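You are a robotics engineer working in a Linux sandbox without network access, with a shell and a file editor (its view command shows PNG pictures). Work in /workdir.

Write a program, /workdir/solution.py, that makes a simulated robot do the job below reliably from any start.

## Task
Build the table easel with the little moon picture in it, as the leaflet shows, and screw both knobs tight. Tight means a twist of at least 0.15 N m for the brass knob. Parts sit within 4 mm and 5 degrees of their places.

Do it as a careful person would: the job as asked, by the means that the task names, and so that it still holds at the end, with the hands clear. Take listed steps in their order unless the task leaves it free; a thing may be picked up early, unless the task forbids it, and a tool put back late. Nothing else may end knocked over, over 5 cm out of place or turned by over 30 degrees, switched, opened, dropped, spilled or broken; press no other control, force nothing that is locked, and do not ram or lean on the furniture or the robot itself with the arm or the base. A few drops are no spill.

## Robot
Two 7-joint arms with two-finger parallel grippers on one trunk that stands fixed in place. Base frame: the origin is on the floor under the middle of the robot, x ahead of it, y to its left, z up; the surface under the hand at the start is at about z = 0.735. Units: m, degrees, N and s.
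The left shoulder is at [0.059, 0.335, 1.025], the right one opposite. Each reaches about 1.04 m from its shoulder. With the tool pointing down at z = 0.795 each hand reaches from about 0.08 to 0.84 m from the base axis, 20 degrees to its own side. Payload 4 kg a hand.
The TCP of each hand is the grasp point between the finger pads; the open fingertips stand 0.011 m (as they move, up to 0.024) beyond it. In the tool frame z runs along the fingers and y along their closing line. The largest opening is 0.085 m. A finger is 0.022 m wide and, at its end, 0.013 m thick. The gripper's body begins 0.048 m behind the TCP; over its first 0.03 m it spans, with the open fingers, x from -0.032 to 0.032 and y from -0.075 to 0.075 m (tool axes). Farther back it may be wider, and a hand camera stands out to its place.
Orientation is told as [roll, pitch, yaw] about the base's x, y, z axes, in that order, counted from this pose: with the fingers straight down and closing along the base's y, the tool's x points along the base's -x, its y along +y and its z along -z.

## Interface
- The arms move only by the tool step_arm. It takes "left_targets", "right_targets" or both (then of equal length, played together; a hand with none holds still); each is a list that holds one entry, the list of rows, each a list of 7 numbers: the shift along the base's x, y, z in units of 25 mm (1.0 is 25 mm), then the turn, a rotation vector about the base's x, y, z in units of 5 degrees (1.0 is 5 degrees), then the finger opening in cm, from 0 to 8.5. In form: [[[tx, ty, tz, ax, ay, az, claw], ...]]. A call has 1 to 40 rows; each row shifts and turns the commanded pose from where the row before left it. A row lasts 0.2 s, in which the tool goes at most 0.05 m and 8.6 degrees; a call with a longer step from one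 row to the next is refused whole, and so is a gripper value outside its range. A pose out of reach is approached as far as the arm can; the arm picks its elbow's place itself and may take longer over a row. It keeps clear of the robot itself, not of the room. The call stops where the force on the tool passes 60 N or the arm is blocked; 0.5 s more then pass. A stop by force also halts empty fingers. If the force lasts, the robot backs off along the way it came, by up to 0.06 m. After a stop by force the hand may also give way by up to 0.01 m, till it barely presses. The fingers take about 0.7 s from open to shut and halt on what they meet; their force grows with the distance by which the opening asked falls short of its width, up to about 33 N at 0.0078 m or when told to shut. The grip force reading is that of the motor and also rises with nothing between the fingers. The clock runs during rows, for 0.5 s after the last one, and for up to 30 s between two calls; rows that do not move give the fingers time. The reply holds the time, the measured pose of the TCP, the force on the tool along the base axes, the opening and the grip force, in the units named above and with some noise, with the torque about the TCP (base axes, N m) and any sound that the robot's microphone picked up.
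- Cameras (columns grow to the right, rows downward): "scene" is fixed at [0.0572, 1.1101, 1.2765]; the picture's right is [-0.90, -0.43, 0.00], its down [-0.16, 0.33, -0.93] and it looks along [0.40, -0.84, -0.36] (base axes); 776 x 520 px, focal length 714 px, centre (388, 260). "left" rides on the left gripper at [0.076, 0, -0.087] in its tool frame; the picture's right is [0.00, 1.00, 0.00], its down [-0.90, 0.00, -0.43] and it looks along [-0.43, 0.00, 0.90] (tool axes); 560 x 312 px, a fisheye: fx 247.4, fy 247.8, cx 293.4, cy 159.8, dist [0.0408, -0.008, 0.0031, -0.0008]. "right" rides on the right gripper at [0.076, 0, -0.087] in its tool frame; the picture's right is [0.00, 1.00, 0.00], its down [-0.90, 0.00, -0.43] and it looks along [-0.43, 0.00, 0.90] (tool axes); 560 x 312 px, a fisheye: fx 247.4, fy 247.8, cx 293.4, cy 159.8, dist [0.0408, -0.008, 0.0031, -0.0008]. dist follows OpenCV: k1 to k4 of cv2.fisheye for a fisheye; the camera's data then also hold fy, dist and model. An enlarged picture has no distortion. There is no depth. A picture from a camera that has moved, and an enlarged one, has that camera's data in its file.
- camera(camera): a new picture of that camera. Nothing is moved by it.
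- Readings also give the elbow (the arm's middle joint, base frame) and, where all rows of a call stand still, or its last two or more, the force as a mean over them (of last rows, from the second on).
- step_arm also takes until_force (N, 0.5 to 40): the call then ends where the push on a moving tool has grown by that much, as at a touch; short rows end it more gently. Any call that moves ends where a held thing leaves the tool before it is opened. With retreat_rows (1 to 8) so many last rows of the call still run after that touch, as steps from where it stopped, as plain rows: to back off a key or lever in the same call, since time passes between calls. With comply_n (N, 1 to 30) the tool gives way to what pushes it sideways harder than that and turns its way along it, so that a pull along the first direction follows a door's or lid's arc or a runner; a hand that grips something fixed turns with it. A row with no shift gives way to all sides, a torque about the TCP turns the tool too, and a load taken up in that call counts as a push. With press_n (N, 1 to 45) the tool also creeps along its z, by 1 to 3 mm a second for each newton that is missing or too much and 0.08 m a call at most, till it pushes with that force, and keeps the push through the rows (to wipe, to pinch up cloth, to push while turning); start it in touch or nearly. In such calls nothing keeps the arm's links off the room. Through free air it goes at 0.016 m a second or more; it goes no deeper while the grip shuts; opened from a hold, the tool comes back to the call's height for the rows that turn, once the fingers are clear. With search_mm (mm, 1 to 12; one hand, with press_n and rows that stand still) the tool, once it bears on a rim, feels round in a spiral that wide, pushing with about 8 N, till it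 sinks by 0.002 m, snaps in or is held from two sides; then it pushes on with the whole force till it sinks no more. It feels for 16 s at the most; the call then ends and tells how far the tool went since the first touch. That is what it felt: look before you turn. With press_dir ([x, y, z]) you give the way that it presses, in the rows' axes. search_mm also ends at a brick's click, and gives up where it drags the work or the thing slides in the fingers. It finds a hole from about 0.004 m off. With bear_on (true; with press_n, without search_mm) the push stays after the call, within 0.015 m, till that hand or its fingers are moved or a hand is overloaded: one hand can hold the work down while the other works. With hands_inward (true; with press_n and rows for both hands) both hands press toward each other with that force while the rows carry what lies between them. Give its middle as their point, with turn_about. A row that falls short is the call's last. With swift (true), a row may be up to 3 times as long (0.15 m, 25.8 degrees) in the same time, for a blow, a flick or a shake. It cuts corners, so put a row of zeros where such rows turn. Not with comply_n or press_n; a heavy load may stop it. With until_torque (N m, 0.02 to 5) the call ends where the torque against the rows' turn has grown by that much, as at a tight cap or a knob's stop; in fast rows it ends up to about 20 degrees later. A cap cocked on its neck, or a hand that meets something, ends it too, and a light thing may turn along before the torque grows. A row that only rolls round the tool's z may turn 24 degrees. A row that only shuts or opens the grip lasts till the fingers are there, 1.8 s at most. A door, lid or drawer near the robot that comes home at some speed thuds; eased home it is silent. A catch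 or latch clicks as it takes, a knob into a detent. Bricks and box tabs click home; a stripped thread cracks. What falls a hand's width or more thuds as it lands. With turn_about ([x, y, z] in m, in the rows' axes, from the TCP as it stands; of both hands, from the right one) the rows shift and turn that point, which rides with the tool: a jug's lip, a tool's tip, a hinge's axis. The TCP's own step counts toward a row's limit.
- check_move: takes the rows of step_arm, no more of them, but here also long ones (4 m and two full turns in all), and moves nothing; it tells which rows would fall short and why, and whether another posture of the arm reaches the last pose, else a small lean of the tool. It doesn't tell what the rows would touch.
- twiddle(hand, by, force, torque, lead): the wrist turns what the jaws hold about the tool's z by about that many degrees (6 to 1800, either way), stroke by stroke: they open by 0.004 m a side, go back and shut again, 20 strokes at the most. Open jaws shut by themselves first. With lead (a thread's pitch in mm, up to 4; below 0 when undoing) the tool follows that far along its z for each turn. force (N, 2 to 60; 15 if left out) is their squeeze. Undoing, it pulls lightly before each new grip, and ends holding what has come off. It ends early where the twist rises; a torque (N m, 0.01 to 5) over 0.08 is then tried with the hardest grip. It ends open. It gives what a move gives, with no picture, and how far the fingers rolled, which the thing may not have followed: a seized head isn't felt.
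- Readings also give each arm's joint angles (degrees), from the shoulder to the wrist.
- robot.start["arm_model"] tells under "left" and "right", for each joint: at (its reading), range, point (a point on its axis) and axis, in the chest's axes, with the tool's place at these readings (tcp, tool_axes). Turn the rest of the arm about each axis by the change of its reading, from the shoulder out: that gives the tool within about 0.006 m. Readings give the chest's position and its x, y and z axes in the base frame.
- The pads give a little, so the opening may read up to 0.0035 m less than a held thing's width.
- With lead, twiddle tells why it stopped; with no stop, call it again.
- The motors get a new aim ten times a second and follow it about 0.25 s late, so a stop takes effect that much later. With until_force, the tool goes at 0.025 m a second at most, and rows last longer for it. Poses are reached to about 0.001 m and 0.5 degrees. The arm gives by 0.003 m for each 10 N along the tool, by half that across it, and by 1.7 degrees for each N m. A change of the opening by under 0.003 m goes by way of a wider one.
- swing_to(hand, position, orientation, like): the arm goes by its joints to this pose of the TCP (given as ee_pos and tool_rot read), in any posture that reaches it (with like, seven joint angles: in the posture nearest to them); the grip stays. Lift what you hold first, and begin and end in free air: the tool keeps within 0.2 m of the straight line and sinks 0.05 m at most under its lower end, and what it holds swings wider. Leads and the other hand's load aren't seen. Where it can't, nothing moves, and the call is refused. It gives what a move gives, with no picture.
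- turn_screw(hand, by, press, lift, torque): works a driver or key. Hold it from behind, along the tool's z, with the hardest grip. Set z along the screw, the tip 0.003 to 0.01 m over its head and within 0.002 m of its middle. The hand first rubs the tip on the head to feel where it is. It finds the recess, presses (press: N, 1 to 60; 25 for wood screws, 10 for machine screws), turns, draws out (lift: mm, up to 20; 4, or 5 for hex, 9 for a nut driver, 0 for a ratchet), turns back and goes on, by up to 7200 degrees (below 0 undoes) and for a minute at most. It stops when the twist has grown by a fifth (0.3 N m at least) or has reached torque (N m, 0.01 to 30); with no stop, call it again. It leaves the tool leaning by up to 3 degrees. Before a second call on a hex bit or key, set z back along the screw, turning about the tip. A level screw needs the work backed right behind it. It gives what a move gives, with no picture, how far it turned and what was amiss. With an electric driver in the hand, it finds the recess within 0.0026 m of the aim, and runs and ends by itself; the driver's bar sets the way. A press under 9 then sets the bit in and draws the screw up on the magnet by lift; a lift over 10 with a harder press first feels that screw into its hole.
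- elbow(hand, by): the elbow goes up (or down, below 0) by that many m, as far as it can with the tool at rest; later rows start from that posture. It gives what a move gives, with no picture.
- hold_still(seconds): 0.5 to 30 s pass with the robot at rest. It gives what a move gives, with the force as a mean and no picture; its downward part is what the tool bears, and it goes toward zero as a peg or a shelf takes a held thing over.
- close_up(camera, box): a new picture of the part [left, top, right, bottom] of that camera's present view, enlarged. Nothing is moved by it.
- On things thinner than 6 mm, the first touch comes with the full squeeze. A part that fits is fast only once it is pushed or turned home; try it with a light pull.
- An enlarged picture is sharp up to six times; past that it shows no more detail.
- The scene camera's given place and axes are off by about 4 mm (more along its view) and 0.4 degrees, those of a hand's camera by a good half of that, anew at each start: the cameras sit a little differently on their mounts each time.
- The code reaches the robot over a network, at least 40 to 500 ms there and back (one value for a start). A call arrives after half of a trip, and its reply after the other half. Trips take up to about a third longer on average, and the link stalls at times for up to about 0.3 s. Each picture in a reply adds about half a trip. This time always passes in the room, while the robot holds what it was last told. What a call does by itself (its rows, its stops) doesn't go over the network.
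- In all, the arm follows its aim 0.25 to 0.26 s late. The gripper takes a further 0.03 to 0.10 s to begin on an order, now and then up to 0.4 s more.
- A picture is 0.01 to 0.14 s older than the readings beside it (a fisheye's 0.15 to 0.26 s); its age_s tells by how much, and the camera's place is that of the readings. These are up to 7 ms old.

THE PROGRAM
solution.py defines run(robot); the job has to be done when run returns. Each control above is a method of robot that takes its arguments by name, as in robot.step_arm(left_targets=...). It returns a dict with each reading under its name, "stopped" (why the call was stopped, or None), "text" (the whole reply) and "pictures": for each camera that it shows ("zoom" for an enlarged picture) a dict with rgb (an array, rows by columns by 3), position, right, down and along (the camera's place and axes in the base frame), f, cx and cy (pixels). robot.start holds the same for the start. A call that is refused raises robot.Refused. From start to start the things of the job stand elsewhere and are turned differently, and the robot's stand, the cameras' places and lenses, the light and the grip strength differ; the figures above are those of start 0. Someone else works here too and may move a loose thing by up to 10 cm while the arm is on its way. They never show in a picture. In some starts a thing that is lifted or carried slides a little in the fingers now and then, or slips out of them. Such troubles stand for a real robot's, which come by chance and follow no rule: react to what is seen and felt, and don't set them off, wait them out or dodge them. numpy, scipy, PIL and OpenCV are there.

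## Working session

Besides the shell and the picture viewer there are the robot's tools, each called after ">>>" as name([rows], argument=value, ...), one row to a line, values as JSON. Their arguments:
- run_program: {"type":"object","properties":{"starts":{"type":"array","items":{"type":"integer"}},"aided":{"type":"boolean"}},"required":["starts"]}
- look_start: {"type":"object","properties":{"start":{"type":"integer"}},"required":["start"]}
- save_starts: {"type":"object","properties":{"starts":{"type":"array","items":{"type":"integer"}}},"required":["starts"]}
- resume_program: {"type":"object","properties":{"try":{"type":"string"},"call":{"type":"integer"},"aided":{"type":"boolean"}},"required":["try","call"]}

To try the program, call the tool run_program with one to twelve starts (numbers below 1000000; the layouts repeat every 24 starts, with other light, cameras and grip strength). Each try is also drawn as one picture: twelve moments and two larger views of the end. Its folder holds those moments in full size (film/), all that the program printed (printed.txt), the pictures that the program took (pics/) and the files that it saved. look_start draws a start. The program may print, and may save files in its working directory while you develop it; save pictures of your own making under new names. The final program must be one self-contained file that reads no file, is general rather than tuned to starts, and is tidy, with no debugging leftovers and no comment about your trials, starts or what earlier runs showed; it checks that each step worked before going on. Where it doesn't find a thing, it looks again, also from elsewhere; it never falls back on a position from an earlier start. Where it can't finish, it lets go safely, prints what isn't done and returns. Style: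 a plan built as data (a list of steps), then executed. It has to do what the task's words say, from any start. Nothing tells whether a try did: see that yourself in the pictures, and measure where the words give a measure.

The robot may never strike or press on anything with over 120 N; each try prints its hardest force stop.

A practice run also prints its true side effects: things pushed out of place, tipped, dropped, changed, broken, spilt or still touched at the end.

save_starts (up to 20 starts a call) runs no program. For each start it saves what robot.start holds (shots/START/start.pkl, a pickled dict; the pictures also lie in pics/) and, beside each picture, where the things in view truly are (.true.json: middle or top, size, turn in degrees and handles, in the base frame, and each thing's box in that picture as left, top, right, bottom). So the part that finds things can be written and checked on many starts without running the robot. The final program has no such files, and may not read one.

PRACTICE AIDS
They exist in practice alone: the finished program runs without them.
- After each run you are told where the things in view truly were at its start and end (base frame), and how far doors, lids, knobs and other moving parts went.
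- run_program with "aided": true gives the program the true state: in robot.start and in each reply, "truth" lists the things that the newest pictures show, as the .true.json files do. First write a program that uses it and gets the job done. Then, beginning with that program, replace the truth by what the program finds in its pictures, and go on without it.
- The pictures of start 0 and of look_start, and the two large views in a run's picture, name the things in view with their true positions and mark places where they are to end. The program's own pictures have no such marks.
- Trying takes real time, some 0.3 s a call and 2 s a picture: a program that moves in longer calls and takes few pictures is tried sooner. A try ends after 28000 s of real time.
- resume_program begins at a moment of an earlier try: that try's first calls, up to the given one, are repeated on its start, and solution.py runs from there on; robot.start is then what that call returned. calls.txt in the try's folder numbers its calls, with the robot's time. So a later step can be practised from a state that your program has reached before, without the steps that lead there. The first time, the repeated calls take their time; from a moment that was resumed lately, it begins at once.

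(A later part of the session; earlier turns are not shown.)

```bash
cd /workdir; cat src/60*; cat dev/tail.py; cat dev/kin.py; cat dev/kall.sh
```

```text
# ---------------------------------------------------------------- finding the parts

KIT = (BASE, PICTURE, LEDGE, BAR, MAST, MAST, KNOB, KNOB)
MORE_SPOTS = ((0.25, 0.1), (0.25, 0.35), (0.05, 0.15), (0.1, -0.15), (0.1, -0.42), (0.3, 0.22), (0.12, 0.5))


def look_down(work, x, y, lean=0):
    """A wide picture of the table around a point, which is given from the table's front edge."""
    arm = work.arm_at(y)
    work.go(arm, arm.within_reach(viewpoint(np.array([work.edge + x, y, TABLE_Z]), 0.43, 0, lean, 180)))
    return work.picture(arm)


def find_table(work):
    """Find the table's front edge and the leaflet that stands on it."""
    for arm in work.arms:
        work.go(arm, viewpoint(np.array([0.55, 0.22 * arm.side, TABLE_Z]), 0.45, 0, 0, 90 * arm.side))
    views = [work.picture(arm) for arm in work.arms]
    for arm in work.arms:
        work.go(arm, viewpoint(np.array([0.5, 0.25 * arm.side, TABLE_Z]), 0.45, 0, 0, 180))
    views += [work.picture(arm) for arm in work.arms]
    table = best_fit(TABLE, [on_table(x, 0, 0) for x in np.arange(0.2, 0.7, 0.015)], views, Boxes(), 3.5,
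                     spread=(20, 0.01, 0.01, 0.01, 0.01, 0.3))
    if table is None:
        raise Trouble('the edge of the table is not in sight')
    work.edge = table[0, 3]
    for arm in work.arms:
        arm.park = viewpoint(np.array([work.edge + 0.15, 0.28 * arm.side, TABLE_Z]), 0.45, -45 * arm.side, 12, 180)
        work.park(arm)
    work.views = views + [work.picture(arm) for arm in work.arms]
    guesses = [on_table(work.edge + x, y, -90) for x in (0.21, 0.235) for y in np.arange(-0.45, 0.15, 0.02)]
    leaflet = best_fit(LEAFLET, guesses, work.views, Boxes(), 3.5, spread=(20, 20, 0.05, 0.02, 0.02, 3))
    if leaflet is None:
        raise Trouble('the leaflet is not in sight')
    work.leaflet = LEAFLET.boxes.at(leaflet)
    work.room = TABLE.boxes.at(on_table(work.edge, 0, 0)) + work.leaflet.grown(0.004)


def search_table(work, shape, views, part=None, tolerance=0.6):
    """Find a thing in the views; if it is not there, look from other places too."""
    for spot in (None, *MORE_SPOTS):
        if spot:
            views.append(look_down(work, *spot, lean=10))
        pose = search(shape, views, work.screens(part), work.area, tolerance)
        if pose is not None:
            return pose
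    raise Trouble(f'the {shape.name} is not in sight')


def calibrate(work, base, views):
    """Find how each camera sits on its hand, from near views of the base."""
    for arm in work.arms:
        for yaw, lean, azimuth in ((180, 15, 0), (90, 25, -90), (250, 10, -45)):
            work.go(arm, viewpoint(base.middle, 0.24, azimuth * arm.side, lean, yaw * arm.side))
            views = views + [work.picture(arm, [base])]
        work.park(arm)
    base.pose = fit(BASE, base.pose, views, work.leaflet, windows=(8, 6, 4, 3, 2, 1, 1), calibrate=True)
    if min(support(BASE, base.pose, [view], work.leaflet)[1] for view in views[-6:]) < ENOUGH_EDGES:
        work.views = []
        raise Trouble('the base did not stay in its place')


def find_parts(work):
    work.parts = []
    views = work.views + [look_down(work, 0.16, y) for y in (0.62, 0.42, 0.08)]
    work.park(work.arms[0])
    views += [look_down(work, 0.12, y) for y in (-0.08, -0.42)]
    work.park(work.arms[1])
    for shape in KIT:
        work.parts.append(Part(shape, search_table(work, shape, views, tolerance=3.5 if shape is BASE else 0.6)))
        if shape is BASE:
            calibrate(work, work.parts[0], views)
        if shape is PICTURE:
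            find_holder(work, views)
    work.room += clutter(views, work.solids() + work.leaflet, ((work.edge + 0.005, work.edge + 0.435), (-0.8, 0.9)))


def find_holder(work, views):
    picture = work.one(PICTURE)
    work.parts = [part for part in work.parts if part.shape is not HOLDER]
    holder = Part(HOLDER, picture.pose @ inverse(PICTURE.rest))
    work.parts.append(holder)
    work.refit(holder, views, (3, 3, 0.05, 0.02, 0.02, 1), windows=FINE)
    picture.put(picture.pose, holder)


def review(work):
    """Park the empty hands and see that the loose parts are where they were; find those that are not."""
    arms = [arm for arm in work.arms if not work.held(arm)]
    for arm in arms:
        work.park(arm)
    views = [work.picture(arm) for arm in arms]
    loose = [part for part in work.parts if part.carrier is None and part.shape is not HOLDER
             or part.shape is PICTURE and part.carrier.shape is HOLDER]
    for part in loose:
        core = apply(part.pose, part.shape.core)
        in_sight = max(view.shows(core, work.screens(part)).mean() for view in views) > 0.7
        if in_sight and support(part.shape, part.pose, views, work.screens(part), 2.0)[1] < ENOUGH_EDGES:
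            part.lost = True
    for part in work.parts:
        if part.lost:
            part.pose = search_table(work, part.shape, views, part)
            part.lost = False
            if part.shape is PICTURE:
                find_holder(work, views)
    for arm in arms:
        work.park(arm)


# ---------------------------------------------------------------- mounting

Fitting = namedtuple('Fitting', 'shape places settling turns way entry rise fasten')
SAG = shift(z=-SOCKET_DEPTH / 2) @ spin(X, -0.65) @ shift(z=SOCKET_DEPTH / 2)
SHOULDER = MAST_LENGTH - SOCKET_DEPTH
IN_HAND = (3, 0.4, 3, 0.6, 4, 0.6)
SLIPS = [shift(x * MM, 0, z * MM) @ spin(Y, turn) for x, z, turn in (
    (0, 0, 0), (8, 0, 0), (-8, 0, 0), (0, 7, 0), (0, 0, 8), (0, 0, -8))]


def open_places(work, fitting):
    taken = [part.place for part in work.all(fitting.shape) if part.place is not None]
    return [place for place in fitting.places if not any(place is other for other in taken)]


def targets(fitting, base_pose, place):
    return [base_pose @ SEAT @ place @ spin(Z, turn) for turn in fitting.turns]


def workable(work, base_pose):
    """Whether, with the base at this pose, every part can be brought to its place by the arm on its side."""
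    built = BASE.boxes.at(base_pose)
    for fitting in FITTINGS:
        arm = work.arm_at(work.one(fitting.shape).middle[1])
        standing = work.room + (work.one(PICTURE).boxes() if fitting.shape in (MAST, LEDGE) else Boxes())
        for place in sorted(fitting.places, key=lambda place: -distance(base_pose @ place, frame(arm.shoulder))):
            puts = ((grip, placing(target, grip, fitting.way)) for grip in MOUNTING_GRIPS[fitting.shape]
                    for target in targets(fitting, base_pose, place))
            if not any(min(map(arm.slack, poses)) > 0.01 and room_to_open(arm, grip, poses, standing + built)
                       for grip, poses in puts):
                return False
            built += fitting.shape.boxes.at(base_pose @ SEAT @ place)
    return True


def place_base(work):
    """Leave the base where it is if the easel can be built there; else turn and shift it."""
    base = work.one(BASE)
    if not workable(work, base.pose):
        review(work)
        turns = [0] + [wrap(yaw - heading(base.pose[:3, 0])) for yaw in (90, -90)]
        shift_part(work, base, (site for site in free_sites(work, base, turns) if workable(work, site)))
        review(work)


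def choose_mounting(work, fitting, part):
    base = work.one(BASE)
    shoulder = frame(work.arm_at(part.middle[1]).shoulder)
    for place in sorted(open_places(work, fitting), key=lambda place: -distance(base.pose @ place, shoulder)):
        move = choose_move(work, part, MOUNTING_GRIPS[part.shape], targets(fitting, base.pose, place),
                           fitting.way, fitting.rise)
        if move:
            return move, place
    return None


def bring_nearer(work, fitting, part):
    """Move a part that cannot be mounted from where it lies to where it can."""
    mover = part.carrier or part
    origin = mover.pose

    def suits(site):
        mover.pose = site
        easy = work.arm_at(part.middle[1]).slack(frame(part.middle + 0.08 * Z) @ DOWN) > 0.02
        found = easy and choose_mounting(work, fitting, part)
        mover.pose = origin
        return bool(found)

    turns = [0] if part.shape in (KNOB, PICTURE) else [0, 45, -45, 90, -90, 180]
    sites = (site for site in free_sites(work, mover, turns) if distance(site, origin) > 0.025 or
             angle_between(site, origin) > 10)
    shift_part(work, mover, filter(suits, sites))


def measure(work, part, views):
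    """Fit the easel, and the held part as it sits in the fingers."""
    base, arm = work.one(BASE), part.carrier
    if not work.refit(base, views, (2, 2, 0.05, 0.02, 0.02, 1.5), windows=COARSE[2:]):
        base.lost = True
        raise Trouble('the base is no longer where it was')
    if part.shape is KNOB:
        work.refit(part, views, (2, 0.4, 0.5, 0.02, 0.02, 0.02), arm.pose, windows=FINE)
    elif not work.refit(part, views, IN_HAND, arm.pose, SLIPS, COARSE[2:]):
        raise Trouble(f'the {part.shape.name} is not plain to see in the fingers')


def insert(work, fitting, part, move, place):
    """Line the held part up by sight, then slide it home by feel."""
    arm, base = move.arm, work.one(BASE)
    watcher, in_base = work.other(arm), inverse(base.pose) @ move.target
    subjects = [part, base] + [mast for mast in work.all(MAST) if mast.place is not None]

    def tool_at(*offset):
        return base.pose @ in_base @ shift(*offset) @ inverse(part.local)

    def tool_over(height):
        """Where the tool, turned as it is, holds the part so high over its place."""
        return shift(*(tool_at(0, 0, height) @ part.local - part.pose)[:3, 3]) @ arm.pose

    work.go(arm, tool_at(*fitting.way[0]))
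    work.settle(arm, tool_at(*fitting.way[1]))
    swept = Boxes.join(hand_boxes(OPEN).at(pose) for pose in (tool_at(0, 0, 0), tool_at(0, 0, 0) @ STAND_OFF))
    watch = dict(away=0.33, leans=(35, 50, 65), keep_off=swept, aside=0.12)
    work.aim(watcher, subjects, merit=lambda sight: 0.5 * abs(sight @ arm.pose[:3, 1]), **watch)
    views = [work.picture(watcher, subjects), work.picture(arm, [part])]
    first = views[0].pose[:3, 2]
    work.aim(watcher, subjects, merit=lambda sight: -1.5 * abs(sight @ first), **watch)
    views.append(work.picture(watcher, subjects))
    measure(work, part, views)
    work.settle(arm, tool_at(*fitting.way[1]))
    work.feel(arm, tool_over(fitting.entry + 0.003), 4)
    fitting.fasten(work, move, tool_over, fitting.entry)
    part.place = place
    release(work, move, base)
    part.pose = base.pose @ in_base
    if not work.refit(part, [work.picture(watcher, subjects)], (2, 2, 3, 2, 2, 2), part.pose, windows=COARSE[2:]):
        print(f'the {part.shape.name} is not plain to see in its place')
    part.local = SEAT @ fitting.settling @ inverse(SEAT) @ in_base
    work.park(watcher)


def push_home(work, move, tool_over, entry):
    """Slide the held part down to its place; where it catches on a rim, feel round for the way in."""
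    arm, down = move.arm, (-move.target[:3, 2]).tolist()
    for _ in range(3):
        caught = (work.feel(arm, tool_over(max(entry - 0.006, 0.002)), 3, pace=0.001) > MM
                  or entry > 0.012 and work.feel(arm, tool_over(0.002), 8, pace=0.004) > MM)
        if caught:
            work.drive(arm, [arm.aim], rest=2, press_n=10, press_dir=down, search_mm=3)
        if distance(arm.pose, tool_over(0)) < 5 * MM:
            return work.drive(arm, [arm.aim], rest=7, press_n=10, press_dir=down)
    raise Trouble('the part did not go in')


def roll(work, arm, angle, **options):
    """Turn the hand about its own axis."""
    angles = np.linspace(0, angle, 2 + int(abs(angle) / 10))[1:]
    return work.drive(arm, [arm.aim @ spin(Z, a) for a in angles], rest=0, **options)


def regrip(work, arm, seated, wrist):
    """Let go of the knob, turn the last joint back to an angle and grip again, well above the bar."""
    work.gripped.pop(arm, None)
    work.drive(arm, [arm.pose], rest=0)
    work.set_claw(arm, 0.036)
    if arm.joints[6] > wrist + 20:
        roll(work, arm, wrist - arm.joints[6], until_torque=0.3)
    arm.claw = 0.0
    work.drive(arm, [arm.aim @ shift(z=(inverse(arm.aim) @ seated)[2, 3] - 0.004)], rest=2)
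    if arm.width < 0.02:
        raise Trouble('the knob is not on its stud')


def screw_on(work, move, tool_over, entry):
    """Set the held knob on its stud and run it down the thread."""
    arm = move.arm
    work.park(work.other(arm))
    roll(work, arm, -150 - arm.joints[6], until_torque=0.3)
    work.settle(arm, tool_over(entry + 0.003))
    if work.feel(arm, tool_over(0), 3, pace=0.0007) > entry - 0.002:
        work.drive(arm, [arm.aim], rest=2, press_n=8, search_mm=3)
    seated = tool_over(0)
    work.drive(arm, [arm.aim @ shift(z=0.8 * MM)])
    for count in range(11):
        stopped = roll(work, arm, 300, until_torque=0.1)
        print(count, stopped, -arm.torque @ arm.pose[:3, 2], arm.force, (inverse(arm.pose) @ seated)[:3, 3] * 1e3, arm.joints)
        if stopped:
            break
        regrip(work, arm, seated, -150)
    tighten(work, arm, seated)


def tighten(work, arm, seated):
    """Turn a knob till its twist is enough, pressing on it so that the easel cannot turn along."""
    for _ in range(6):
        regrip(work, arm, seated, 0)
        work.drive(arm, [arm.aim], rest=5, press_n=10)
        twists = [0.0]
        while (inverse(arm.pose) @ seated)[2, 3] > 0 and arm.joints[6] < 120:
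            roll(work, arm, 8 if twists[-1] < 0.12 else 4, press_n=10)
            twists.append(-arm.torque @ arm.pose[:3, 2])
            print(round(twists[-1], 2), end=' ')
            if min(twists[-2:]) > 0.24:
                return
        print('regrip')
    raise Trouble('the knob does not come tight')


FITTINGS = (
    Fitting(MAST, [shift(x, 0, -SOCKET_DEPTH) for x in MAST_X], SAG, (0, 90, 180, 270),
            [(0, 0, 0.075), (0, 0, 0.048)], SOCKET_DEPTH, 0.04, push_home),
    Fitting(LEDGE, [shift(y=0.0008)], np.eye(4), [0], [(0, 0, 0.175), (0, 0, 0.157)], SHOULDER, 0.04, push_home),
    Fitting(PICTURE, [SAG @ shift(0, -0.015, PLATE)], shift(y=0.0005), [0],
            [(0, -0.03, 0.04), (0, -0.005, 0.02)], 0.006, 0.045, push_home),
    Fitting(BAR, [SAG @ shift(z=SHOULDER - 0.006)], shift(y=0.0008), [0],
            [(0, 0, 0.06), (0, 0, 0.038)], STUD_LENGTH, 0.04, push_home),
    Fitting(KNOB, [SAG @ shift(x, 0, SHOULDER + PLATE) for x in MAST_X], np.eye(4), ALL_ROUND,
            [(0, 0, 0.045), (0, 0, 0.022)], STUD_LENGTH - PLATE, 0.04, screw_on),
)


def mount(work, fitting):
    """Bring one loose part of this kind to a free place of its own, and fasten it."""
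    review(work)
    loose = sorted((part for part in work.all(fitting.shape) if part.place is None), key=lambda part: part.middle[0])
    for part in loose:
        found = choose_mounting(work, fitting, part)
        if found:
            break
    else:
        part = loose[0]
        bring_nearer(work, fitting, part)
        review(work)
        found = choose_mounting(work, fitting, part)
    if not found:
        raise Trouble(f'there is no way to mount the {part.shape.name}')
    pick_up(work, part, found[0], fitting.rise)
    insert(work, fitting, part, *found)


def clear_hands(work):
    for arm in work.arms:
        work.park(arm)


# ---------------------------------------------------------------- the plan

Step = namedtuple('Step', 'words action arguments')
MASTS, LEDGES, PICTURES, BARS, KNOBS = FITTINGS
PLAN = [
    Step('find the table', find_table, ()),
    Step('find the parts', find_parts, ()),
    Step('set the base within reach', place_base, ()),
    Step('put in the first mast', mount, (MASTS,)),
    Step('put in the second mast', mount, (MASTS,)),
    Step('slide the ledge down the masts', mount, (LEDGES,)),
    Step('stand the picture on the ledge', mount, (PICTURES,)),
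    Step('put the top bar on the studs', mount, (BARS,)),
    Step('screw the first knob tight', mount, (KNOBS,)),
    Step('screw the second knob tight', mount, (KNOBS,)),
    Step('take the hands away', clear_hands, ()),
]


def run(robot):
    work = Workplace(robot)
    for step in PLAN:
        print(step.words)
        step.action(work, *step.arguments)


# ================= development wrapper =================
import pickle, sys, time, traceback, io, glob, os
_RESUME = None  # (run folder, checkpoint name)
_run = run
class _P(pickle.Pickler):
    def persistent_id(s, o):
        if isinstance(o, Shape): return ('shape', o.name)
        if isinstance(o, _Log): return ('robot',)
        if isinstance(o, np.ndarray) and o.shape == (4, 4):
            for i, f in enumerate(FITTINGS):
                for j, p in enumerate(f.places):
                    if p is o: return ('place', i, j)
        if isinstance(o, (Part, Arm, Workplace, Boxes, View)): return None
    def reducer_override(s, o):
        return NotImplemented
class _U(pickle.Unpickler):
    def find_class(s, m, n):
        return globals()[n] if n in ('Part', 'Arm', 'Workplace', 'Boxes', 'View', 'Grip', 'Move') else super().find_class(m, n)
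    def persistent_load(s, p):
        if p[0] == 'shape': return next(v for v in globals().values() if isinstance(v, Shape) and v.name == p[1])
        if p[0] == 'robot': return _state['robot']
        return FITTINGS[p[1]].places[p[2]]
_state = {}
def _note(*a):
    with open('trace.txt', 'a') as f: print(*a, file=f)
def _fmt(pose):
    return '(%.1f %.1f %.1f | %.1f %.1f %.1f)' % (*(pose[:3, 3] * 1e3), *Rotation.from_matrix(pose[:3, :3]).as_euler('xyz', degrees=True))
class _Log:
    def __init__(s, robot, start=None, n=0):
        s.r, s.start, s.Refused, s.n, s.clock, s.truth = robot, start or robot.start, robot.Refused, n, 0, None
    def __getattr__(s, name):
        def call(**k):
            s.n += 1
            who = '/'.join(f.name for f in traceback.extract_stack()[-7:-1] if f.name not in ('order', 'call', '<lambda>', 'run', '_run', 'wrapped'))
            try: r = getattr(s.r, name)(**k)
            except s.Refused as e:
                _note(s.n, name, 'REFUSED', e, who); raise
            s.clock = r.get('clock', s.clock)
            opts = {a: (np.round(v, 3).tolist() if not isinstance(v, str) else v) for a, v in k.items() if 'targets' not in a}
            line = ''
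            for h in ('left', 'right'):
                if (h + '_targets' in k or k.get('hand') == h) and h + '_ee_pos' in r:
                    line += ' %s n%d p%s r%s F%s T%s w%.1f' % (h[0].upper(), len(k.get(h + '_targets', [[]])[0]), np.round(np.array(r[h + '_ee_pos']) * 1e3, 1).tolist(), r[h + '_tool_rot'], r[h + '_ft_force'], r[h + '_wrist_torque'], r[h + '_gripper_width'] * 1e3)
            extra = [l for l in r['text'].split('\n') if not l.startswith(("left_", "right_", "clock", "chest", "truth", "stopped")) and 'joints allow' not in l and 'as far as the arm can: row 1' not in l and l.strip()] if name not in ('close_up', 'camera') else ''
            _note(s.n, 't%.1f' % s.clock, name, opts or '', line, 'STOP[%s]' % r['stopped'].replace('the force on the tool changed by as much as was asked', 'touch').replace('; the commanded pose now lies on the row\'s line, as far along as the tool got', '').replace('stopped in ', '').replace('; the commanded pose is now the measured one', '') if r.get('stopped') else '', str(extra)[:400] if extra else '', '<%s>' % who)
            if name in ('close_up', 'camera') and r.get('truth'):
                s.truth = r['truth']
                with open('truth.pkl', 'ab') as f: pickle.dump((s.n, r['truth']), f)
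            return r
        return call
_refit = Workplace.refit
def wrapped(self, part, views, *a, **k):
    before = part.pose
    ok = _refit(self, part, views, *a, **k)
    sh = [round(float(support(self.whole(part), part.pose, [v], self.screens(part))[1]), 2) for v in views[-4:]]
    _note('   refit', part.shape.name, ok, _fmt(part.pose), 'moved', _fmt(inverse(before) @ part.pose), sh)
    with open('fits.pkl', 'ab') as f:
        pickle.dump(dict(n=self.robot.n, name=part.shape.name, ok=ok, before=before, pose=part.pose, views=[(v.n, v.mount.copy(), v.blockers.poses, v.blockers.halves) for v in views],
                         parts=[(p.shape.name, p.pose) for p in self.parts], k=self.parts.index(part) if part in self.parts else -1), f)
    return ok
Workplace.refit = wrapped
_picture = Workplace.picture
def _pic(self, arm, *a, **k):
    v = _picture(self, arm, *a, **k); v.n = self.robot.n
    with open('views.pkl', 'ab') as f:
        pickle.dump(dict(n=v.n, arm=arm.name, given=v.given, focal=v.focal, centre=v.centre, jpg=cv2.imencode('.png', _state['rgb'])[1], blockers=(v.blockers.poses, v.blockers.halves), mount=arm.mount.copy(),
                         parts=[(p.shape.name, p.pose) for p in self.parts]), f)
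    return v
Workplace.picture = _pic
_vinit = View.__init__
def _vi(self, picture, *a):
    _state['rgb'] = picture['rgb']; _vinit(self, picture, *a)
View.__init__ = _vi
def _checkpointed(k, step):
    def action(work, *a):
        _note('==', k, step.words, 'call', work.robot.n, 'cpu%.0f' % time.process_time())
        try:
            state = dict(work.__dict__); state.pop('views', None)
            sys.modules.setdefault(Part.__module__, type(sys)('m')).__dict__.update({c.__name__: c for c in (Part, Arm, Workplace, Boxes, View, Grip, Move)})
            with open('cp%d.pkl' % work.robot.n, 'wb') as f: _P(f).dump((k, state, work.robot.start))
        except Exception as e: _note('no checkpoint', repr(e))
        try: return step.action(work, *a)
        except Trouble as e:
            _note('!! TROUBLE', e, '/'.join(f.name for f in traceback.extract_tb(e.__traceback__)[1:])); raise
        finally:
            for p in work.parts: _note('     ', p.shape.name, _fmt(p.pose), 'placed' if p.place is not None else '', 'lost' if p.lost else '')
    return step._replace(action=action)
def run(robot):
    global PLAN, Workplace
    np.set_printoptions(suppress=True, linewidth=200, precision=3)
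    steps = [_checkpointed(k, s) for k, s in enumerate(PLAN)]
    log = _state['robot'] = _Log(robot)
    first = 0
    if _RESUME:
        with open('%s/cp%d.pkl' % _RESUME, 'rb') as f: first, state, log.start = _U(f).load()
        log.n = _RESUME[1]
        def init(self, robot): self.__dict__.update(state); self.views = []; _FIX(self)
        Workplace.__init__ = init
    PLAN[:] = steps[first:_LAST]
    if _EXP:
        def exp(work):
            r = work.robot.hold_still(seconds=0.5)
            for a in work.arms: a.read(r); a.aim = a.pose; a.claw = min(OPEN, a.width)
            _EXP(work)
        PLAN[:] = [Step('experiment', exp, ())]
    try: _run(log)
    except Exception:
        print(sys.exc_info()[1], '/'.join('%s:%d' % (f.name, f.lineno) for f in traceback.extract_tb(sys.exc_info()[2])[3:]))
    _note('END t', log.clock, 'calls', log.n, 'cpu', time.process_time())
_LAST = None
_FIX = lambda work: None
_EXP = None
import lib
from lib import *
from ds import *
import traceback
G=lib.__dict__
def layout(s):
    T={}
    for f in glob.glob(f'/workdir/shots/{s}/pics/*.true.json'):
        for t in json.load(open(f))['things']: T[(t['name'],tuple(t['centre']))]=t
    if s in STARTS:
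        for t in load(s)[1]:
            if not any(k[0]==t['name'] and np.linalg.norm(np.subtract(k[1],t['centre']))<.01 for k in T): T[(t['name'],tuple(t['centre']))]=t
    return list(T.values())
NM={'easel base':(BASE,(0,.016,0)),'little moon picture':(PICTURE,(0,0,0)),'easel ledge':(LEDGE,(0,-.0075,0)),'easel top bar':(BAR,(0,-.0075,0)),'easel mast':(MAST,(0,0,.09)),'brass knob':(KNOB,(0,0,0))}
class Fake:
    class Refused(Exception): pass
    def __init__(s,start):
        s.start=start; s.arms={n:Arm(n,start) for n in('left','right')}; s.clock=0; s.swings=s.elbows=0; s.want=0.014
    def reply(s):
        r={'stopped':None,'text':''}
        for n,a in s.arms.items():
            r.update({n+'_ee_pos':a.pose[:3,3],n+'_tool_rot':Rotation.from_matrix((a.pose@DOWN)[:3,:3]).as_euler('xyz',degrees=True),n+'_joint angles':a.joints,n+'_gripper_width':a.width,n+'_ft_force':np.zeros(3),n+'_wrist_torque':np.zeros(3)})
        return r
    def step_arm(s,left_targets=None,right_targets=None,**o):
        for n,t in(('left',left_targets),('right',right_targets)):
            if not t: continue
            a=s.arms[n]; assert len(t[0])<=40
            for r in t[0]:
                assert np.linalg.norm(r[:3])<=2 and np.linalg.norm(r[3:6])*5<=8.6,r
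                g=frame(a.pose[:3,3]+np.array(r[:3])*.025,rodrigues(np.radians(r[3:6])*5)@a.pose[:3,:3])
                a.joints=a.step(a.joints,g)
                if (a.joints<a.limits[:,0]-2).any() or (a.joints>a.limits[:,1]+2).any() or a.slack(g)<-.003: print('   !! falls short',n,a.joints.round(),round(a.slack(g),3))
                a.pose=g; a.width=max(r[6]/100,s.want if r[6]==0 else 0); s.clock+=.2
        s.clock+=.8; return s.reply()
    def swing_to(s,hand,position,orientation,like):
        a=s.arms[hand]; a.joints=np.array(like); a.pose=frame(position,Rotation.from_euler('xyz',orientation,degrees=True).as_matrix())@DOWN; s.swings+=1; s.clock+=3; return s.reply()
    def elbow(s,hand,by):
        a=s.arms[hand]; a.joints=a.lifted(a.joints); s.clock+=2; s.elbows+=1; return s.reply()
    def twiddle(s,**k): s.clock+=10; return s.reply()
class DV:
    def __init__(s,arm): s.pose=arm.pose@HAND_CAMERA
    def shows(s,p,b): return np.ones(len(p))
def setup(work,T,jig=None):
    leaf=[t for t in T if t['name']=='leaflet'][0]; work.edge=0.3065+round((leaf['centre'][0]-.32-.3065)/.05)*.05
    work.leaflet=LEAFLET.boxes.at(on_table(leaf['centre'][0]-.095,leaf['centre'][1],leaf['yaw']))
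    work.room=TABLE.boxes.at(on_table(work.edge,0,0))+work.leaflet.grown(.004)
    for t in T:
        c=t['centre']
        if t['name'] in NM:
            sh,off=NM[t['name']]; work.parts.append(Part(sh,on_table(c[0],c[1],t['yaw']+(90 if sh is MAST else 0))@sh.rest@shift(*-np.array(off))))
        elif 'foot_top_z' in t and t['name'] not in('leaflet','picture holder'):
            work.room+=Boxes([on_table(c[0],c[1],t['yaw'])],[(t['size'][0]/2+.012,t['size'][1]/2+.012,t['foot_top_z'][1]-TABLE_Z+.02)])
    if jig: jig(work)
    find_holder(work,[])
    for arm in work.arms:
        work.go(arm,viewpoint(np.array([0.55,0.22*arm.side,TABLE_Z]),0.45,0,0,90*arm.side)); work.go(arm,viewpoint(np.array([0.5,0.25*arm.side,TABLE_Z]),0.45,0,0,180))
    for arm in work.arms:
        arm.park=G['park_pose'](work,arm) if 'park_pose' in G else viewpoint(np.array([work.edge+0.15,0.28*arm.side,TABLE_Z]),0.45,-45*arm.side,12,180); work.park(arm)
Workplace.picture=lambda self,arm,subjects=():DV(arm)
Workplace.refit=lambda self,*a,**k:True
G['support']=lambda *a,**k:(1,1)
_pick=pick_up
def pick(work,part,move,rise):
    work.robot.want=move.grip.width
    p=part.pose@move.grip.pose; q=move.target@move.grip.pose
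    work.note.append('%s:%s%d/%d'%(part.shape.name.split()[-1][:3],move.arm.name[0].upper(),np.degrees(np.arccos(-p[2,2].clip(-1,1))),np.degrees(np.arccos(-q[2,2].clip(-1,1))))+('' if len(move.way)>1 else '*(%d,%d,%d)'%(*(move.target-part.pose)[:2,3]*1e3,angle_between(move.target,part.pose))))
    return _pick(work,part,move,rise)
G['pick_up']=pick
G['FITTINGS']=FITTINGS
screw_on.__code__=(lambda work,move,tool_over,entry:(work.park(work.other(move.arm)),work.feel(move.arm,tool_over(0),3))).__code__
def sim(s,jig=None):
    r=Fake(pickle.load(open(f'/workdir/shots/{s}/start.pkl','rb'))); work=Workplace(r); work.note=[]; t0=time.time(); res='ok'
    try:
        setup(work,layout(s),jig)
        for st in PLAN[2:]: st.action(work,*st.arguments)
    except Trouble as e: res='FAIL %s <%s>'%(e,'/'.join(f.name for f in traceback.extract_tb(e.__traceback__)[1:]))
    print(s,res,' '.join(work.note),'sw%d el%d t%d cpu%d'%(r.swings,r.elbows,r.clock,time.time()-t0),flush=True); return work
if __name__=='__main__':
    for s in map(int,sys.argv[1:]): sim(s)
#!/bin/bash
export OMP_NUM_THREADS=1 OPENBLAS_NUM_THREADS=1
cd /workdir/dev; echo "${@:2}" | tr ' ' '\n' | xargs -P2 -I{} timeout 150 python3 $1 {} 2>&1 | cut -c1-330
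```

```bash
cd /workdir; python3 dev/lay.py 2>&1 | cut -c1-260; cat dev/lib.py dev/why.py dev/rl.py dev/tr.sh dev/show.py; ls runs
```

```text
 0 e0.457 leaf y-0.10 ba(97,65,-17) pi(367,211,-93) le(104,-76,-7) ba(75,-216,-92) ma(152,200,-87) ma(219,263,-100) kn(48,297) kn(111,418)  clut y>0.51
 1 e0.306 leaf y-0.20 ba(96,-25,71) pi(350,184,-102) le(117,-192,-19) ba(102,-340,-32) ma(136,101,-92) ma(164,151,-92) kn(204,314) kn(63,206)  clut y>0.41
 2 e0.556 leaf y-0.15 ba(101,24,150) pi(356,173,-96) le(104,-121,-3) ba(123,-270,157) ma(199,150,-87) ma(189,195,-84) kn(88,351) kn(59,277)  clut y>0.46
 3 e0.406 leaf y-0.20 ba(111,-25,90) pi(326,178,-84) le(111,-234,-9) ba(98,-319,170) ma(109,101,-96) ma(149,149,-85) kn(80,280) kn(170,207)  clut y>0.41
 4 e0.457 leaf y-0.25 ba(125,-68,-1) pi(301,88,-102) le(102,-188,-6) ba(116,-422,37) ma(134,37,-82) ma(123,89,-93) kn(186,191) kn(287,228)  clut y>0.36
 5 e0.506 leaf y-0.01 ba(118,119,-94) pi(321,333,-65) le(75,-67,-90) ba(147,-141,-99) ma(155,245,-85) ma(134,301,-96) kn(7,167) kn(61,358)  clut y>0.56
 6 e0.556 leaf y-0.10 ba(110,30,-91) pi(312,269,-64) le(111,-107,-179) ba(91,-215,131) ma(109,168,-78) ma(137,252,-72) kn(170,384) kn(258,157)  clut y>0.51
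 7 e0.457 leaf y-0.15 ba(91,5,-92) pi(288,211,-92) le(109,-140,8) ba(130,-325,135) ma(135,149,-86) ma(106,186,-91) kn(45,321) kn(300,360)  clut y>0.46
 8 e0.406 leaf y-0.18 ba(106,-47,-108) pi(320,222,-118) le(92,-354,-14) ba(109,-249,-171) ma(137,106,-91) ma(158,184,-103) kn(56,310) kn(265,106)  clut y>0.41
 9 e0.556 leaf y-0.14 ba(111,2,110) pi(290,262,-103) le(119,-138,4) ba(114,-240,11) ma(165,130,-89) ma(108,184,-105) kn(135,303) kn(189,260)  clut y>0.46
10 e0.457 leaf y-0.16 ba(117,15,-101) pi(278,243,-96) le(122,-128,4) ba(104,-260,6) ma(135,149,-89) ma(133,195,-90) kn(166,246) kn(77,240)  clut y>0.46
11 e0.457 leaf y-0.15 ba(92,-4,88) pi(291,280,-69) le(121,-129,-4) ba(60,-276,-86) ma(116,150,-87) ma(146,188,-92) kn(190,237) kn(211,96)  clut y>0.46
12 e0.457 leaf y-0.15 ba(125,13,-87) pi(269,301,-72) le(112,-151,0) ba(119,-263,-172) ma(110,131,-83) ma(167,177,-91) kn(17,-9) kn(279,101)  clut y>0.46
13 e0.457 leaf y-0.19 ba(108,-99,-93) pi(301,172,-101) le(51,-295,-98) ba(152,-374,-79) ma(123,56,-91) ma(133,95,-90) kn(154,134) kn(185,188)  clut y>0.36
14 e0.506 leaf y-0.10 ba(111,87,89) pi(256,324,-96) le(112,-53,3) ba(110,-242,170) ma(181,213,-89) ma(112,253,-93) kn(246,144) kn(179,356)  clut y>9.00
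15 e0.457 leaf y-0.16 ba(122,29,-90) pi(282,196,-89) le(101,-132,173) ba(114,-327,-110) ma(133,147,-92) ma(104,193,-92) kn(353,146) kn(119,241)  clut y>0.46
16 e0.457 leaf y-0.15 ba(99,-1,-174) pi(311,163,-98) le(108,-173,1) ba(100,-287,85) ma(120,105,-95) ma(104,194,-87) kn(124,241) kn(270,366)  clut y>0.46
17 e0.356 leaf y-0.20 ba(101,-47,-166) pi(348,119,-100) le(108,-188,-3) ba(100,-348,0) ma(132,71,-86) ma(181,143,-92) kn(100,217) kn(163,241)  clut y>0.41
18 e0.457 leaf y-0.12 ba(109,39,4) pi(307,286,-108) le(122,-100,-11) ba(128,-241,124) ma(170,165,-100) ma(135,259,-83) kn(156,321) kn(170,388)  clut y>0.51
19 e0.506 leaf y-0.20 ba(105,-65,-79) pi(227,268,-117) le(123,-192,0) ba(115,-318,-42) ma(120,78,-71) ma(107,140,-91) kn(124,248) kn(126,192)  clut y>0.41
import glob,sys,time,pickle
sys.path.insert(0,'/workdir/dev')
exec(compile(''.join(open(f).read() for f in sorted(glob.glob('/workdir/src/*.py'))),'/tmp/all.py','exec'))
open('/tmp/all.py','w').write(''.join(open(f).read() for f in sorted(glob.glob('/workdir/src/*.py'))))
np.set_printoptions(suppress=True,linewidth=200,precision=3)
def overlay(view,items,sc=1.0,blockers=Boxes()):
    im=np.ascontiguousarray((255*(view.image/255.)**.75).astype(np.uint8)[...,::-1]); im=cv2.resize(im,None,fx=sc,fy=sc)
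    for shape,pose in items:
        if pose is None: continue
        p,al,m,w=match(shape,pose,view,blockers,2.4)
        for u,mm,ww in zip((view.project(p)+.5)*sc-.5,m,w):
            cv2.circle(im,(int(u[0]*16),int(u[1]*16)),18,(255,0,0) if ww>.5 and abs(mm)<1.2 else (0,0,255),-1,cv2.LINE_AA,4)
    return im
def sheet(ims,cols,out='/tmp/m.png'):
    ims=list(ims)
    while len(ims)%cols: ims.append(ims[0]*0)
    cv2.imwrite(out,np.vstack([np.hstack(ims[i:i+cols]) for i in range(0,len(ims),cols)]))
from kin import *
import collections
def ftool(p):
    sw,tw=swing_twist(p); return '(%d,%d,%d lean%d az%d tw%d)'%(*p[:3,3]*1e3,np.degrees(np.linalg.norm(sw)),heading(p[:3,2]),tw)
def why_follow(arm,joints,path):
    for k,g in enumerate(path):
        tr=arm.follow(joints,[g])
        if tr is None: return 'row %d/%d %s j=%s'%(k,len(path),'slack' if arm.slack(g)<0 else 'joint',joints.round().astype(int))
        joints=tr[0]
def blocker(work,arm,part,grip,poses):
    h=hand_boxes(min(OPEN,grip.width+.008))+finger_boxes(grip.width)
    things=[('room',work.room),('arm',work.other(arm).boxes())]+[(p.shape.name,p.boxes()) for p in work.parts if not p.rides(part)]
    return '+'.join(n for n,b in things if min(h.at(p).gap(b) for p in poses)<=.0004)
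def explain(work,part,grips,tgts,way,rise,n=4):
      for arm in work.arms:
        ob=work.obstacles(arm,part); load=work.load(part); C=collections.Counter(); shown=0
        for gi,grip in enumerate(grips):
          for t in tgts:
            picks,puts=picking(part.pose,grip,rise),placing(t,grip,way)
            if max(map(arm.strain,picks))>99: C['pick '+('reach' if min(map(arm.slack,picks))<.004 else 'strain')]+=1; continue
            if not room_to_open(arm,grip,picks,ob): C['pick '+blocker(work,arm,part,grip,picks)]+=1; continue
            if hand_boxes(grip.width+.008).at(grip.pose).gap(load)<=0: C['self']+=1; continue
            if max(map(arm.strain,puts))>99: C['put '+('reach' if min(map(arm.slack,puts))<.004 else 'strain')]+=1; continue
            if not room_to_open(arm,grip,puts,ob): C['put '+blocker(work,arm,part,grip,puts)]+=1; continue
            C['static ok']+=1
            if shown<n:
                shown+=1; f=route(arm,arm.pose,arm.joints,picks[0],hand_boxes(OPEN),ob+load.at(part.pose))
                if not f: print('   ',gi,'no route to pick',ftool(picks[0]),hand_boxes(OPEN).at(picks[0]).gap(ob),[why_follow(arm,arm.joints,glide(arm.pose,picks[0],lw)) for lw in(0,1)]); continue
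                j=arm.follow(f[1],picks[1:]); j=j[-1] if j else f[1]
                g=route(arm,picks[-1],j,puts[0],hand_boxes(grip.width)+load.at(inverse(grip.pose)),ob)
                print('   ',gi,'pick j',j.round(),ftool(puts[0]),'carry',g and g[1].round(), '' if g else [why_follow(arm,j,glide(picks[-1],puts[0],lw)) for lw in(0,1)], g and why_follow(arm,g[1],[p for a,b in zip(puts,puts[1:]) for p in glide(a,b)]))
        print(arm.name,arm.joints.round(),dict(C))
def stop(work,fitting,part):
    print('base',work.one(BASE).pose[:2,3],heading(work.one(BASE).pose[:3,0]),part.shape.name,part.pose[:2,3])
    for place in open_places(work,fitting): explain(work,part,MOUNTING_GRIPS[part.shape],targets(fitting,work.one(BASE).pose,place),fitting.way,fitting.rise)
    raise Trouble('stop')
if __name__=='__main__':
    G['bring_nearer']=stop
    for s in map(int,sys.argv[1:]): sim(s)
"""load real-run logs"""
from lib import *
import lib,io
class U(pickle.Unpickler):
    def find_class(s,m,n): return lib.__dict__[n] if n in('Part','Arm','Workplace','Boxes','View','Grip','Move') else super().find_class(m,n)
    def persistent_load(s,p):
        if p[0]=='shape': return next(v for v in lib.__dict__.values() if isinstance(v,Shape) and v.name==p[1])
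        if p[0]=='robot': return None
        return FITTINGS[p[1]].places[p[2]]
def rundir(r): return glob.glob(f'/workdir/runs/{r}')[0] if '_' in r else None
def checkpoint(r,n):
    k,state,start=U(open(f'/workdir/runs/{r}/cp{n}.pkl','rb')).load(); w=Workplace.__new__(Workplace); w.__dict__.update(state); w.start=start; return w
def records(r,name):
    out=[]
    with open(f'/workdir/runs/{r}/{name}.pkl','rb') as f:
        try:
            while True: out.append(pickle.load(f))
        except EOFError: return out
SH={v.name:v for v in lib.__dict__.values() if isinstance(v,Shape)}
def mkview(d,mount=None):
    g=d['given']; v=View(dict(rgb=cv2.imdecode(d['jpg'],1),position=g[:3,3],right=g[:3,0],down=g[:3,1],along=g[:3,2],f=d['focal'],cx=d['centre'][0]+.5,cy=d['centre'][1]+.5),d['mount'] if mount is None else mount,Boxes(*d['blockers'])); v.n=d['n']; v.arm=d['arm']; v.parts=d['parts']; return v
def views(r): return {d['n']:d for d in records(r,'views')}
def fmt(pose): return '(%.1f %.1f %.1f | %.1f %.1f %.1f)' % (*(pose[:3, 3] * 1e3), *Rotation.from_matrix(pose[:3, :3]).as_euler('xyz', degrees=True))
#!/bin/bash
# tr.sh run from to : compact trace
awk -v a=$2 -v b=$3 '/^[0-9]/{n=$1} n>=a&&n<=b' /workdir/runs/$1/trace.txt | grep -v close_up | sed -E "s/\[\"(left|right) joints allow[^\"]*\"(\]|, )//; s/step_arm +//; s/travel\/drive/tr/; s/\/drive>/>/; s/<.*\/([a-z_]+\/[a-z_]+)>/<\1>/; s/, / /g; s/'//g" | cut -c1-${4:-200}
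from rl import *
# show.py run n1 n2 ... : views with believed parts overlaid (parts as after the last fit that used the view)
r=sys.argv[1]; D=views(r); F=records(r,'fits'); ims=[]
for n in map(int,sys.argv[2:]):
    v=mkview(D[n]); parts=v.parts
    for f in F:
        if n in [x[0] for x in f['views']]: parts=f['parts']
    inner=lambda k:Boxes.join(SH[a].inner.at(p) for j,(a,p) in enumerate(parts) if j!=k)
    sc=min(640/v.image.shape[1],480/v.image.shape[0]); im=cv2.resize(np.ascontiguousarray((255*(v.image/255.)**.75).astype(np.uint8)[...,::-1]),None,fx=sc,fy=sc); txt=''
    for k,(a,p) in enumerate(parts):
        wd=max(1.2,.6*v.pixels_per_mm(apply(p,SH[a].middle)))
        pts,al,m,w=match(SH[a],p,v,inner(k),2*wd)
        for u,mm,ww in zip((v.project(pts)+.5)*sc-.5,m,w): cv2.circle(im,(int(u[0]*16),int(u[1]*16)),20,(255,0,0) if ww>.5 and abs(mm)<wd else (0,0,255),-1,cv2.LINE_AA,4)
        if len(pts)>5: txt+=' %s %.2f'%(a[:4],support(SH[a],p,[v],inner(k))[1])
    print(n,v.arm,v.image.shape,'px/mm %.1f'%v.pixels_per_mm(parts[0][1][:3,3]),txt); o=np.zeros((480,640,3),np.uint8); o[:im.shape[0],:im.shape[1]]=im; ims.append(o)
sheet(ims,2)
002_start0
003_start0
004_start0
005_start0
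006_start0
007_start0
008_start7
008_start8
009_start1
009_start11
009_start12
009_start13
009_start15
009_start17
009_start19
009_start2
009_start3
009_start4
009_start5
009_start6
010_start19
010_start4
011_start1
012_start1
013_start11
013_start7
014_start7
015_start7
016_start11
016_start7
017_start11
018_start11
019_start11
020_start11
021_start11
022_start11
023_start11
024_start11
```

View /workdir/start0/pics/000_scene.png

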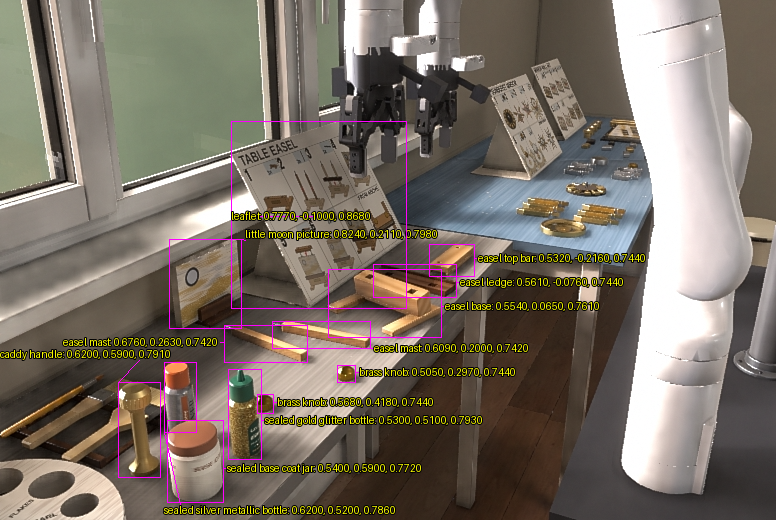

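```bash
cd /workdir; cat runs/023_start11/printed.txt | cut -c1-260 | head -40; echo; cat runs/024_start11/printed.txt | cut -c1-260 | head -30; python3 --version
```

```text
screw the first knob tight
0 None 0.026607521536682003 [0.7 0.6 0.7] [-0.329 -0.841  6.485] [ 16.4  52.  -60.4  67.8  53.8  79.1 100. ]
1 None -0.0040923118006093795 [-0.5  0.2  2.7] [ 0.277 -0.575  4.729] [ 17.   50.8 -57.7  68.4  51.9  77.1 108.5]
2 None 0.015242635941883485 [ 0.4 -0.2 -0.1] [-1.266  0.345  1.556] [ 17.6  50.7 -56.4  68.5  51.3  76.6 106.5]
3 None 0.027112829444567974 [ 0.1 -1.3  0.1] [-0.383 -0.22   3.425] [ 18.6  49.3 -52.9  68.2  48.2  75.3 107.8]
4 None -0.023126967187585962 [-1.   0.3  0.4] [-0.929 -0.462  3.638] [ 18.6  49.1 -52.8  68.4  48.   75.  106.1]
5 None 0.03998944236203399 [ 0.8 -0.7 -0.5] [-0.165 -0.489  4.411] [ 17.6  50.  -55.5  68.5  50.2  76.1 105.7]
6 None 0.06292869133772934 [-0.3 -0.8 -0.2] [-1.171 -0.143  3.484] [ 18.8  48.5 -51.8  69.1  47.4  74.  107.4]
7 None 0.0187281919670499 [-0.1 -0.7 -0.3] [-0.61   0.167  2.853] [ 51.8  39.5  17.9  70.5  -5.6  62.5 139.4]
8 None 0.04400724510241221 [-0.3  1.5 -0.9] [-1.269 -0.743  3.222] [ 60.4  41.7  35.1  70.9 -18.4  64.4 110. ]
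9 stopped in row 5 (left hand): the torque grew by the amount asked; the commanded pose is now the measured one -0.07575173670004408 [-0.3  1.1  0.2] [0.149 0.707 3.795] [ 75.3  58.2  81.2  71.5 -56.5  81.6 -84.4]
0.19 0.19 0.2 0.08 0.12 0.26 0.27 regrip
regrip
regrip
regrip
regrip
regrip
the knob does not come tight mount:1571/insert:1463/screw_on:1523/tighten:1539

screw the first knob tight
0 None -0.02353259997160908 [-0.7 -0.9  1.3] [ 0.038 -0.655  5.062] [ 17.4  49.8 -55.5  68.4  49.6  76.  121.9]
1 None 0.017464301753715647 [-0.5 -0.9  1.2] [-0.542 -0.908  3.443] [ 13.3  56.9 -71.8  68.7  63.   83.8 144.2]
2 None 0.012881891163913608 [-0.8 -0.3 -0.5] [-0.194  0.041  3.798] [ 13.1  57.  -72.2  68.7  63.1  83.8 150.2]
3 None 0.01282189095108902 [ 0.4  0.3 -0.6] [-0.129  0.554  3.648] [ 12.2  60.7 -79.6  68.9  69.4  88.3 147.7]
4 None 0.037625614370131996 [-0.6 -0.6 -0.8] [0.208 0.409 4.902] [ 12.2  60.5 -79.3  68.6  68.9  88.1 150.5]
5 None 0.003929626338011663 [-1.4  0.4  1.9] [0.182 0.591 4.11 ] [ 12.4  58.6 -75.5  68.8  65.4  85.4 151.5]
6 None 0.002990497600241804 [-0.9 -0.1 -0.5] [ 0.598 -0.886  3.982] [ 33.   39.9 -16.2  69.8  17.9  63.6 175.9]
7 stopped in row 9 (left hand): the torque grew by the amount asked; the commanded pose is now the measured one -0.0741297970765197 [ 1.1 -0.2  1.6] [-0.492 -0.556  4.137] [ 69.   47.7  58.3  71.2 -38.6  71.1 -37.3]
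0.16 0.21 0.27 0.28 the knob is not plain to see in its place
screw the second knob tight
the base is not in sight mount:1559/review:1348/search_table:1293
Python 3.13.15
```

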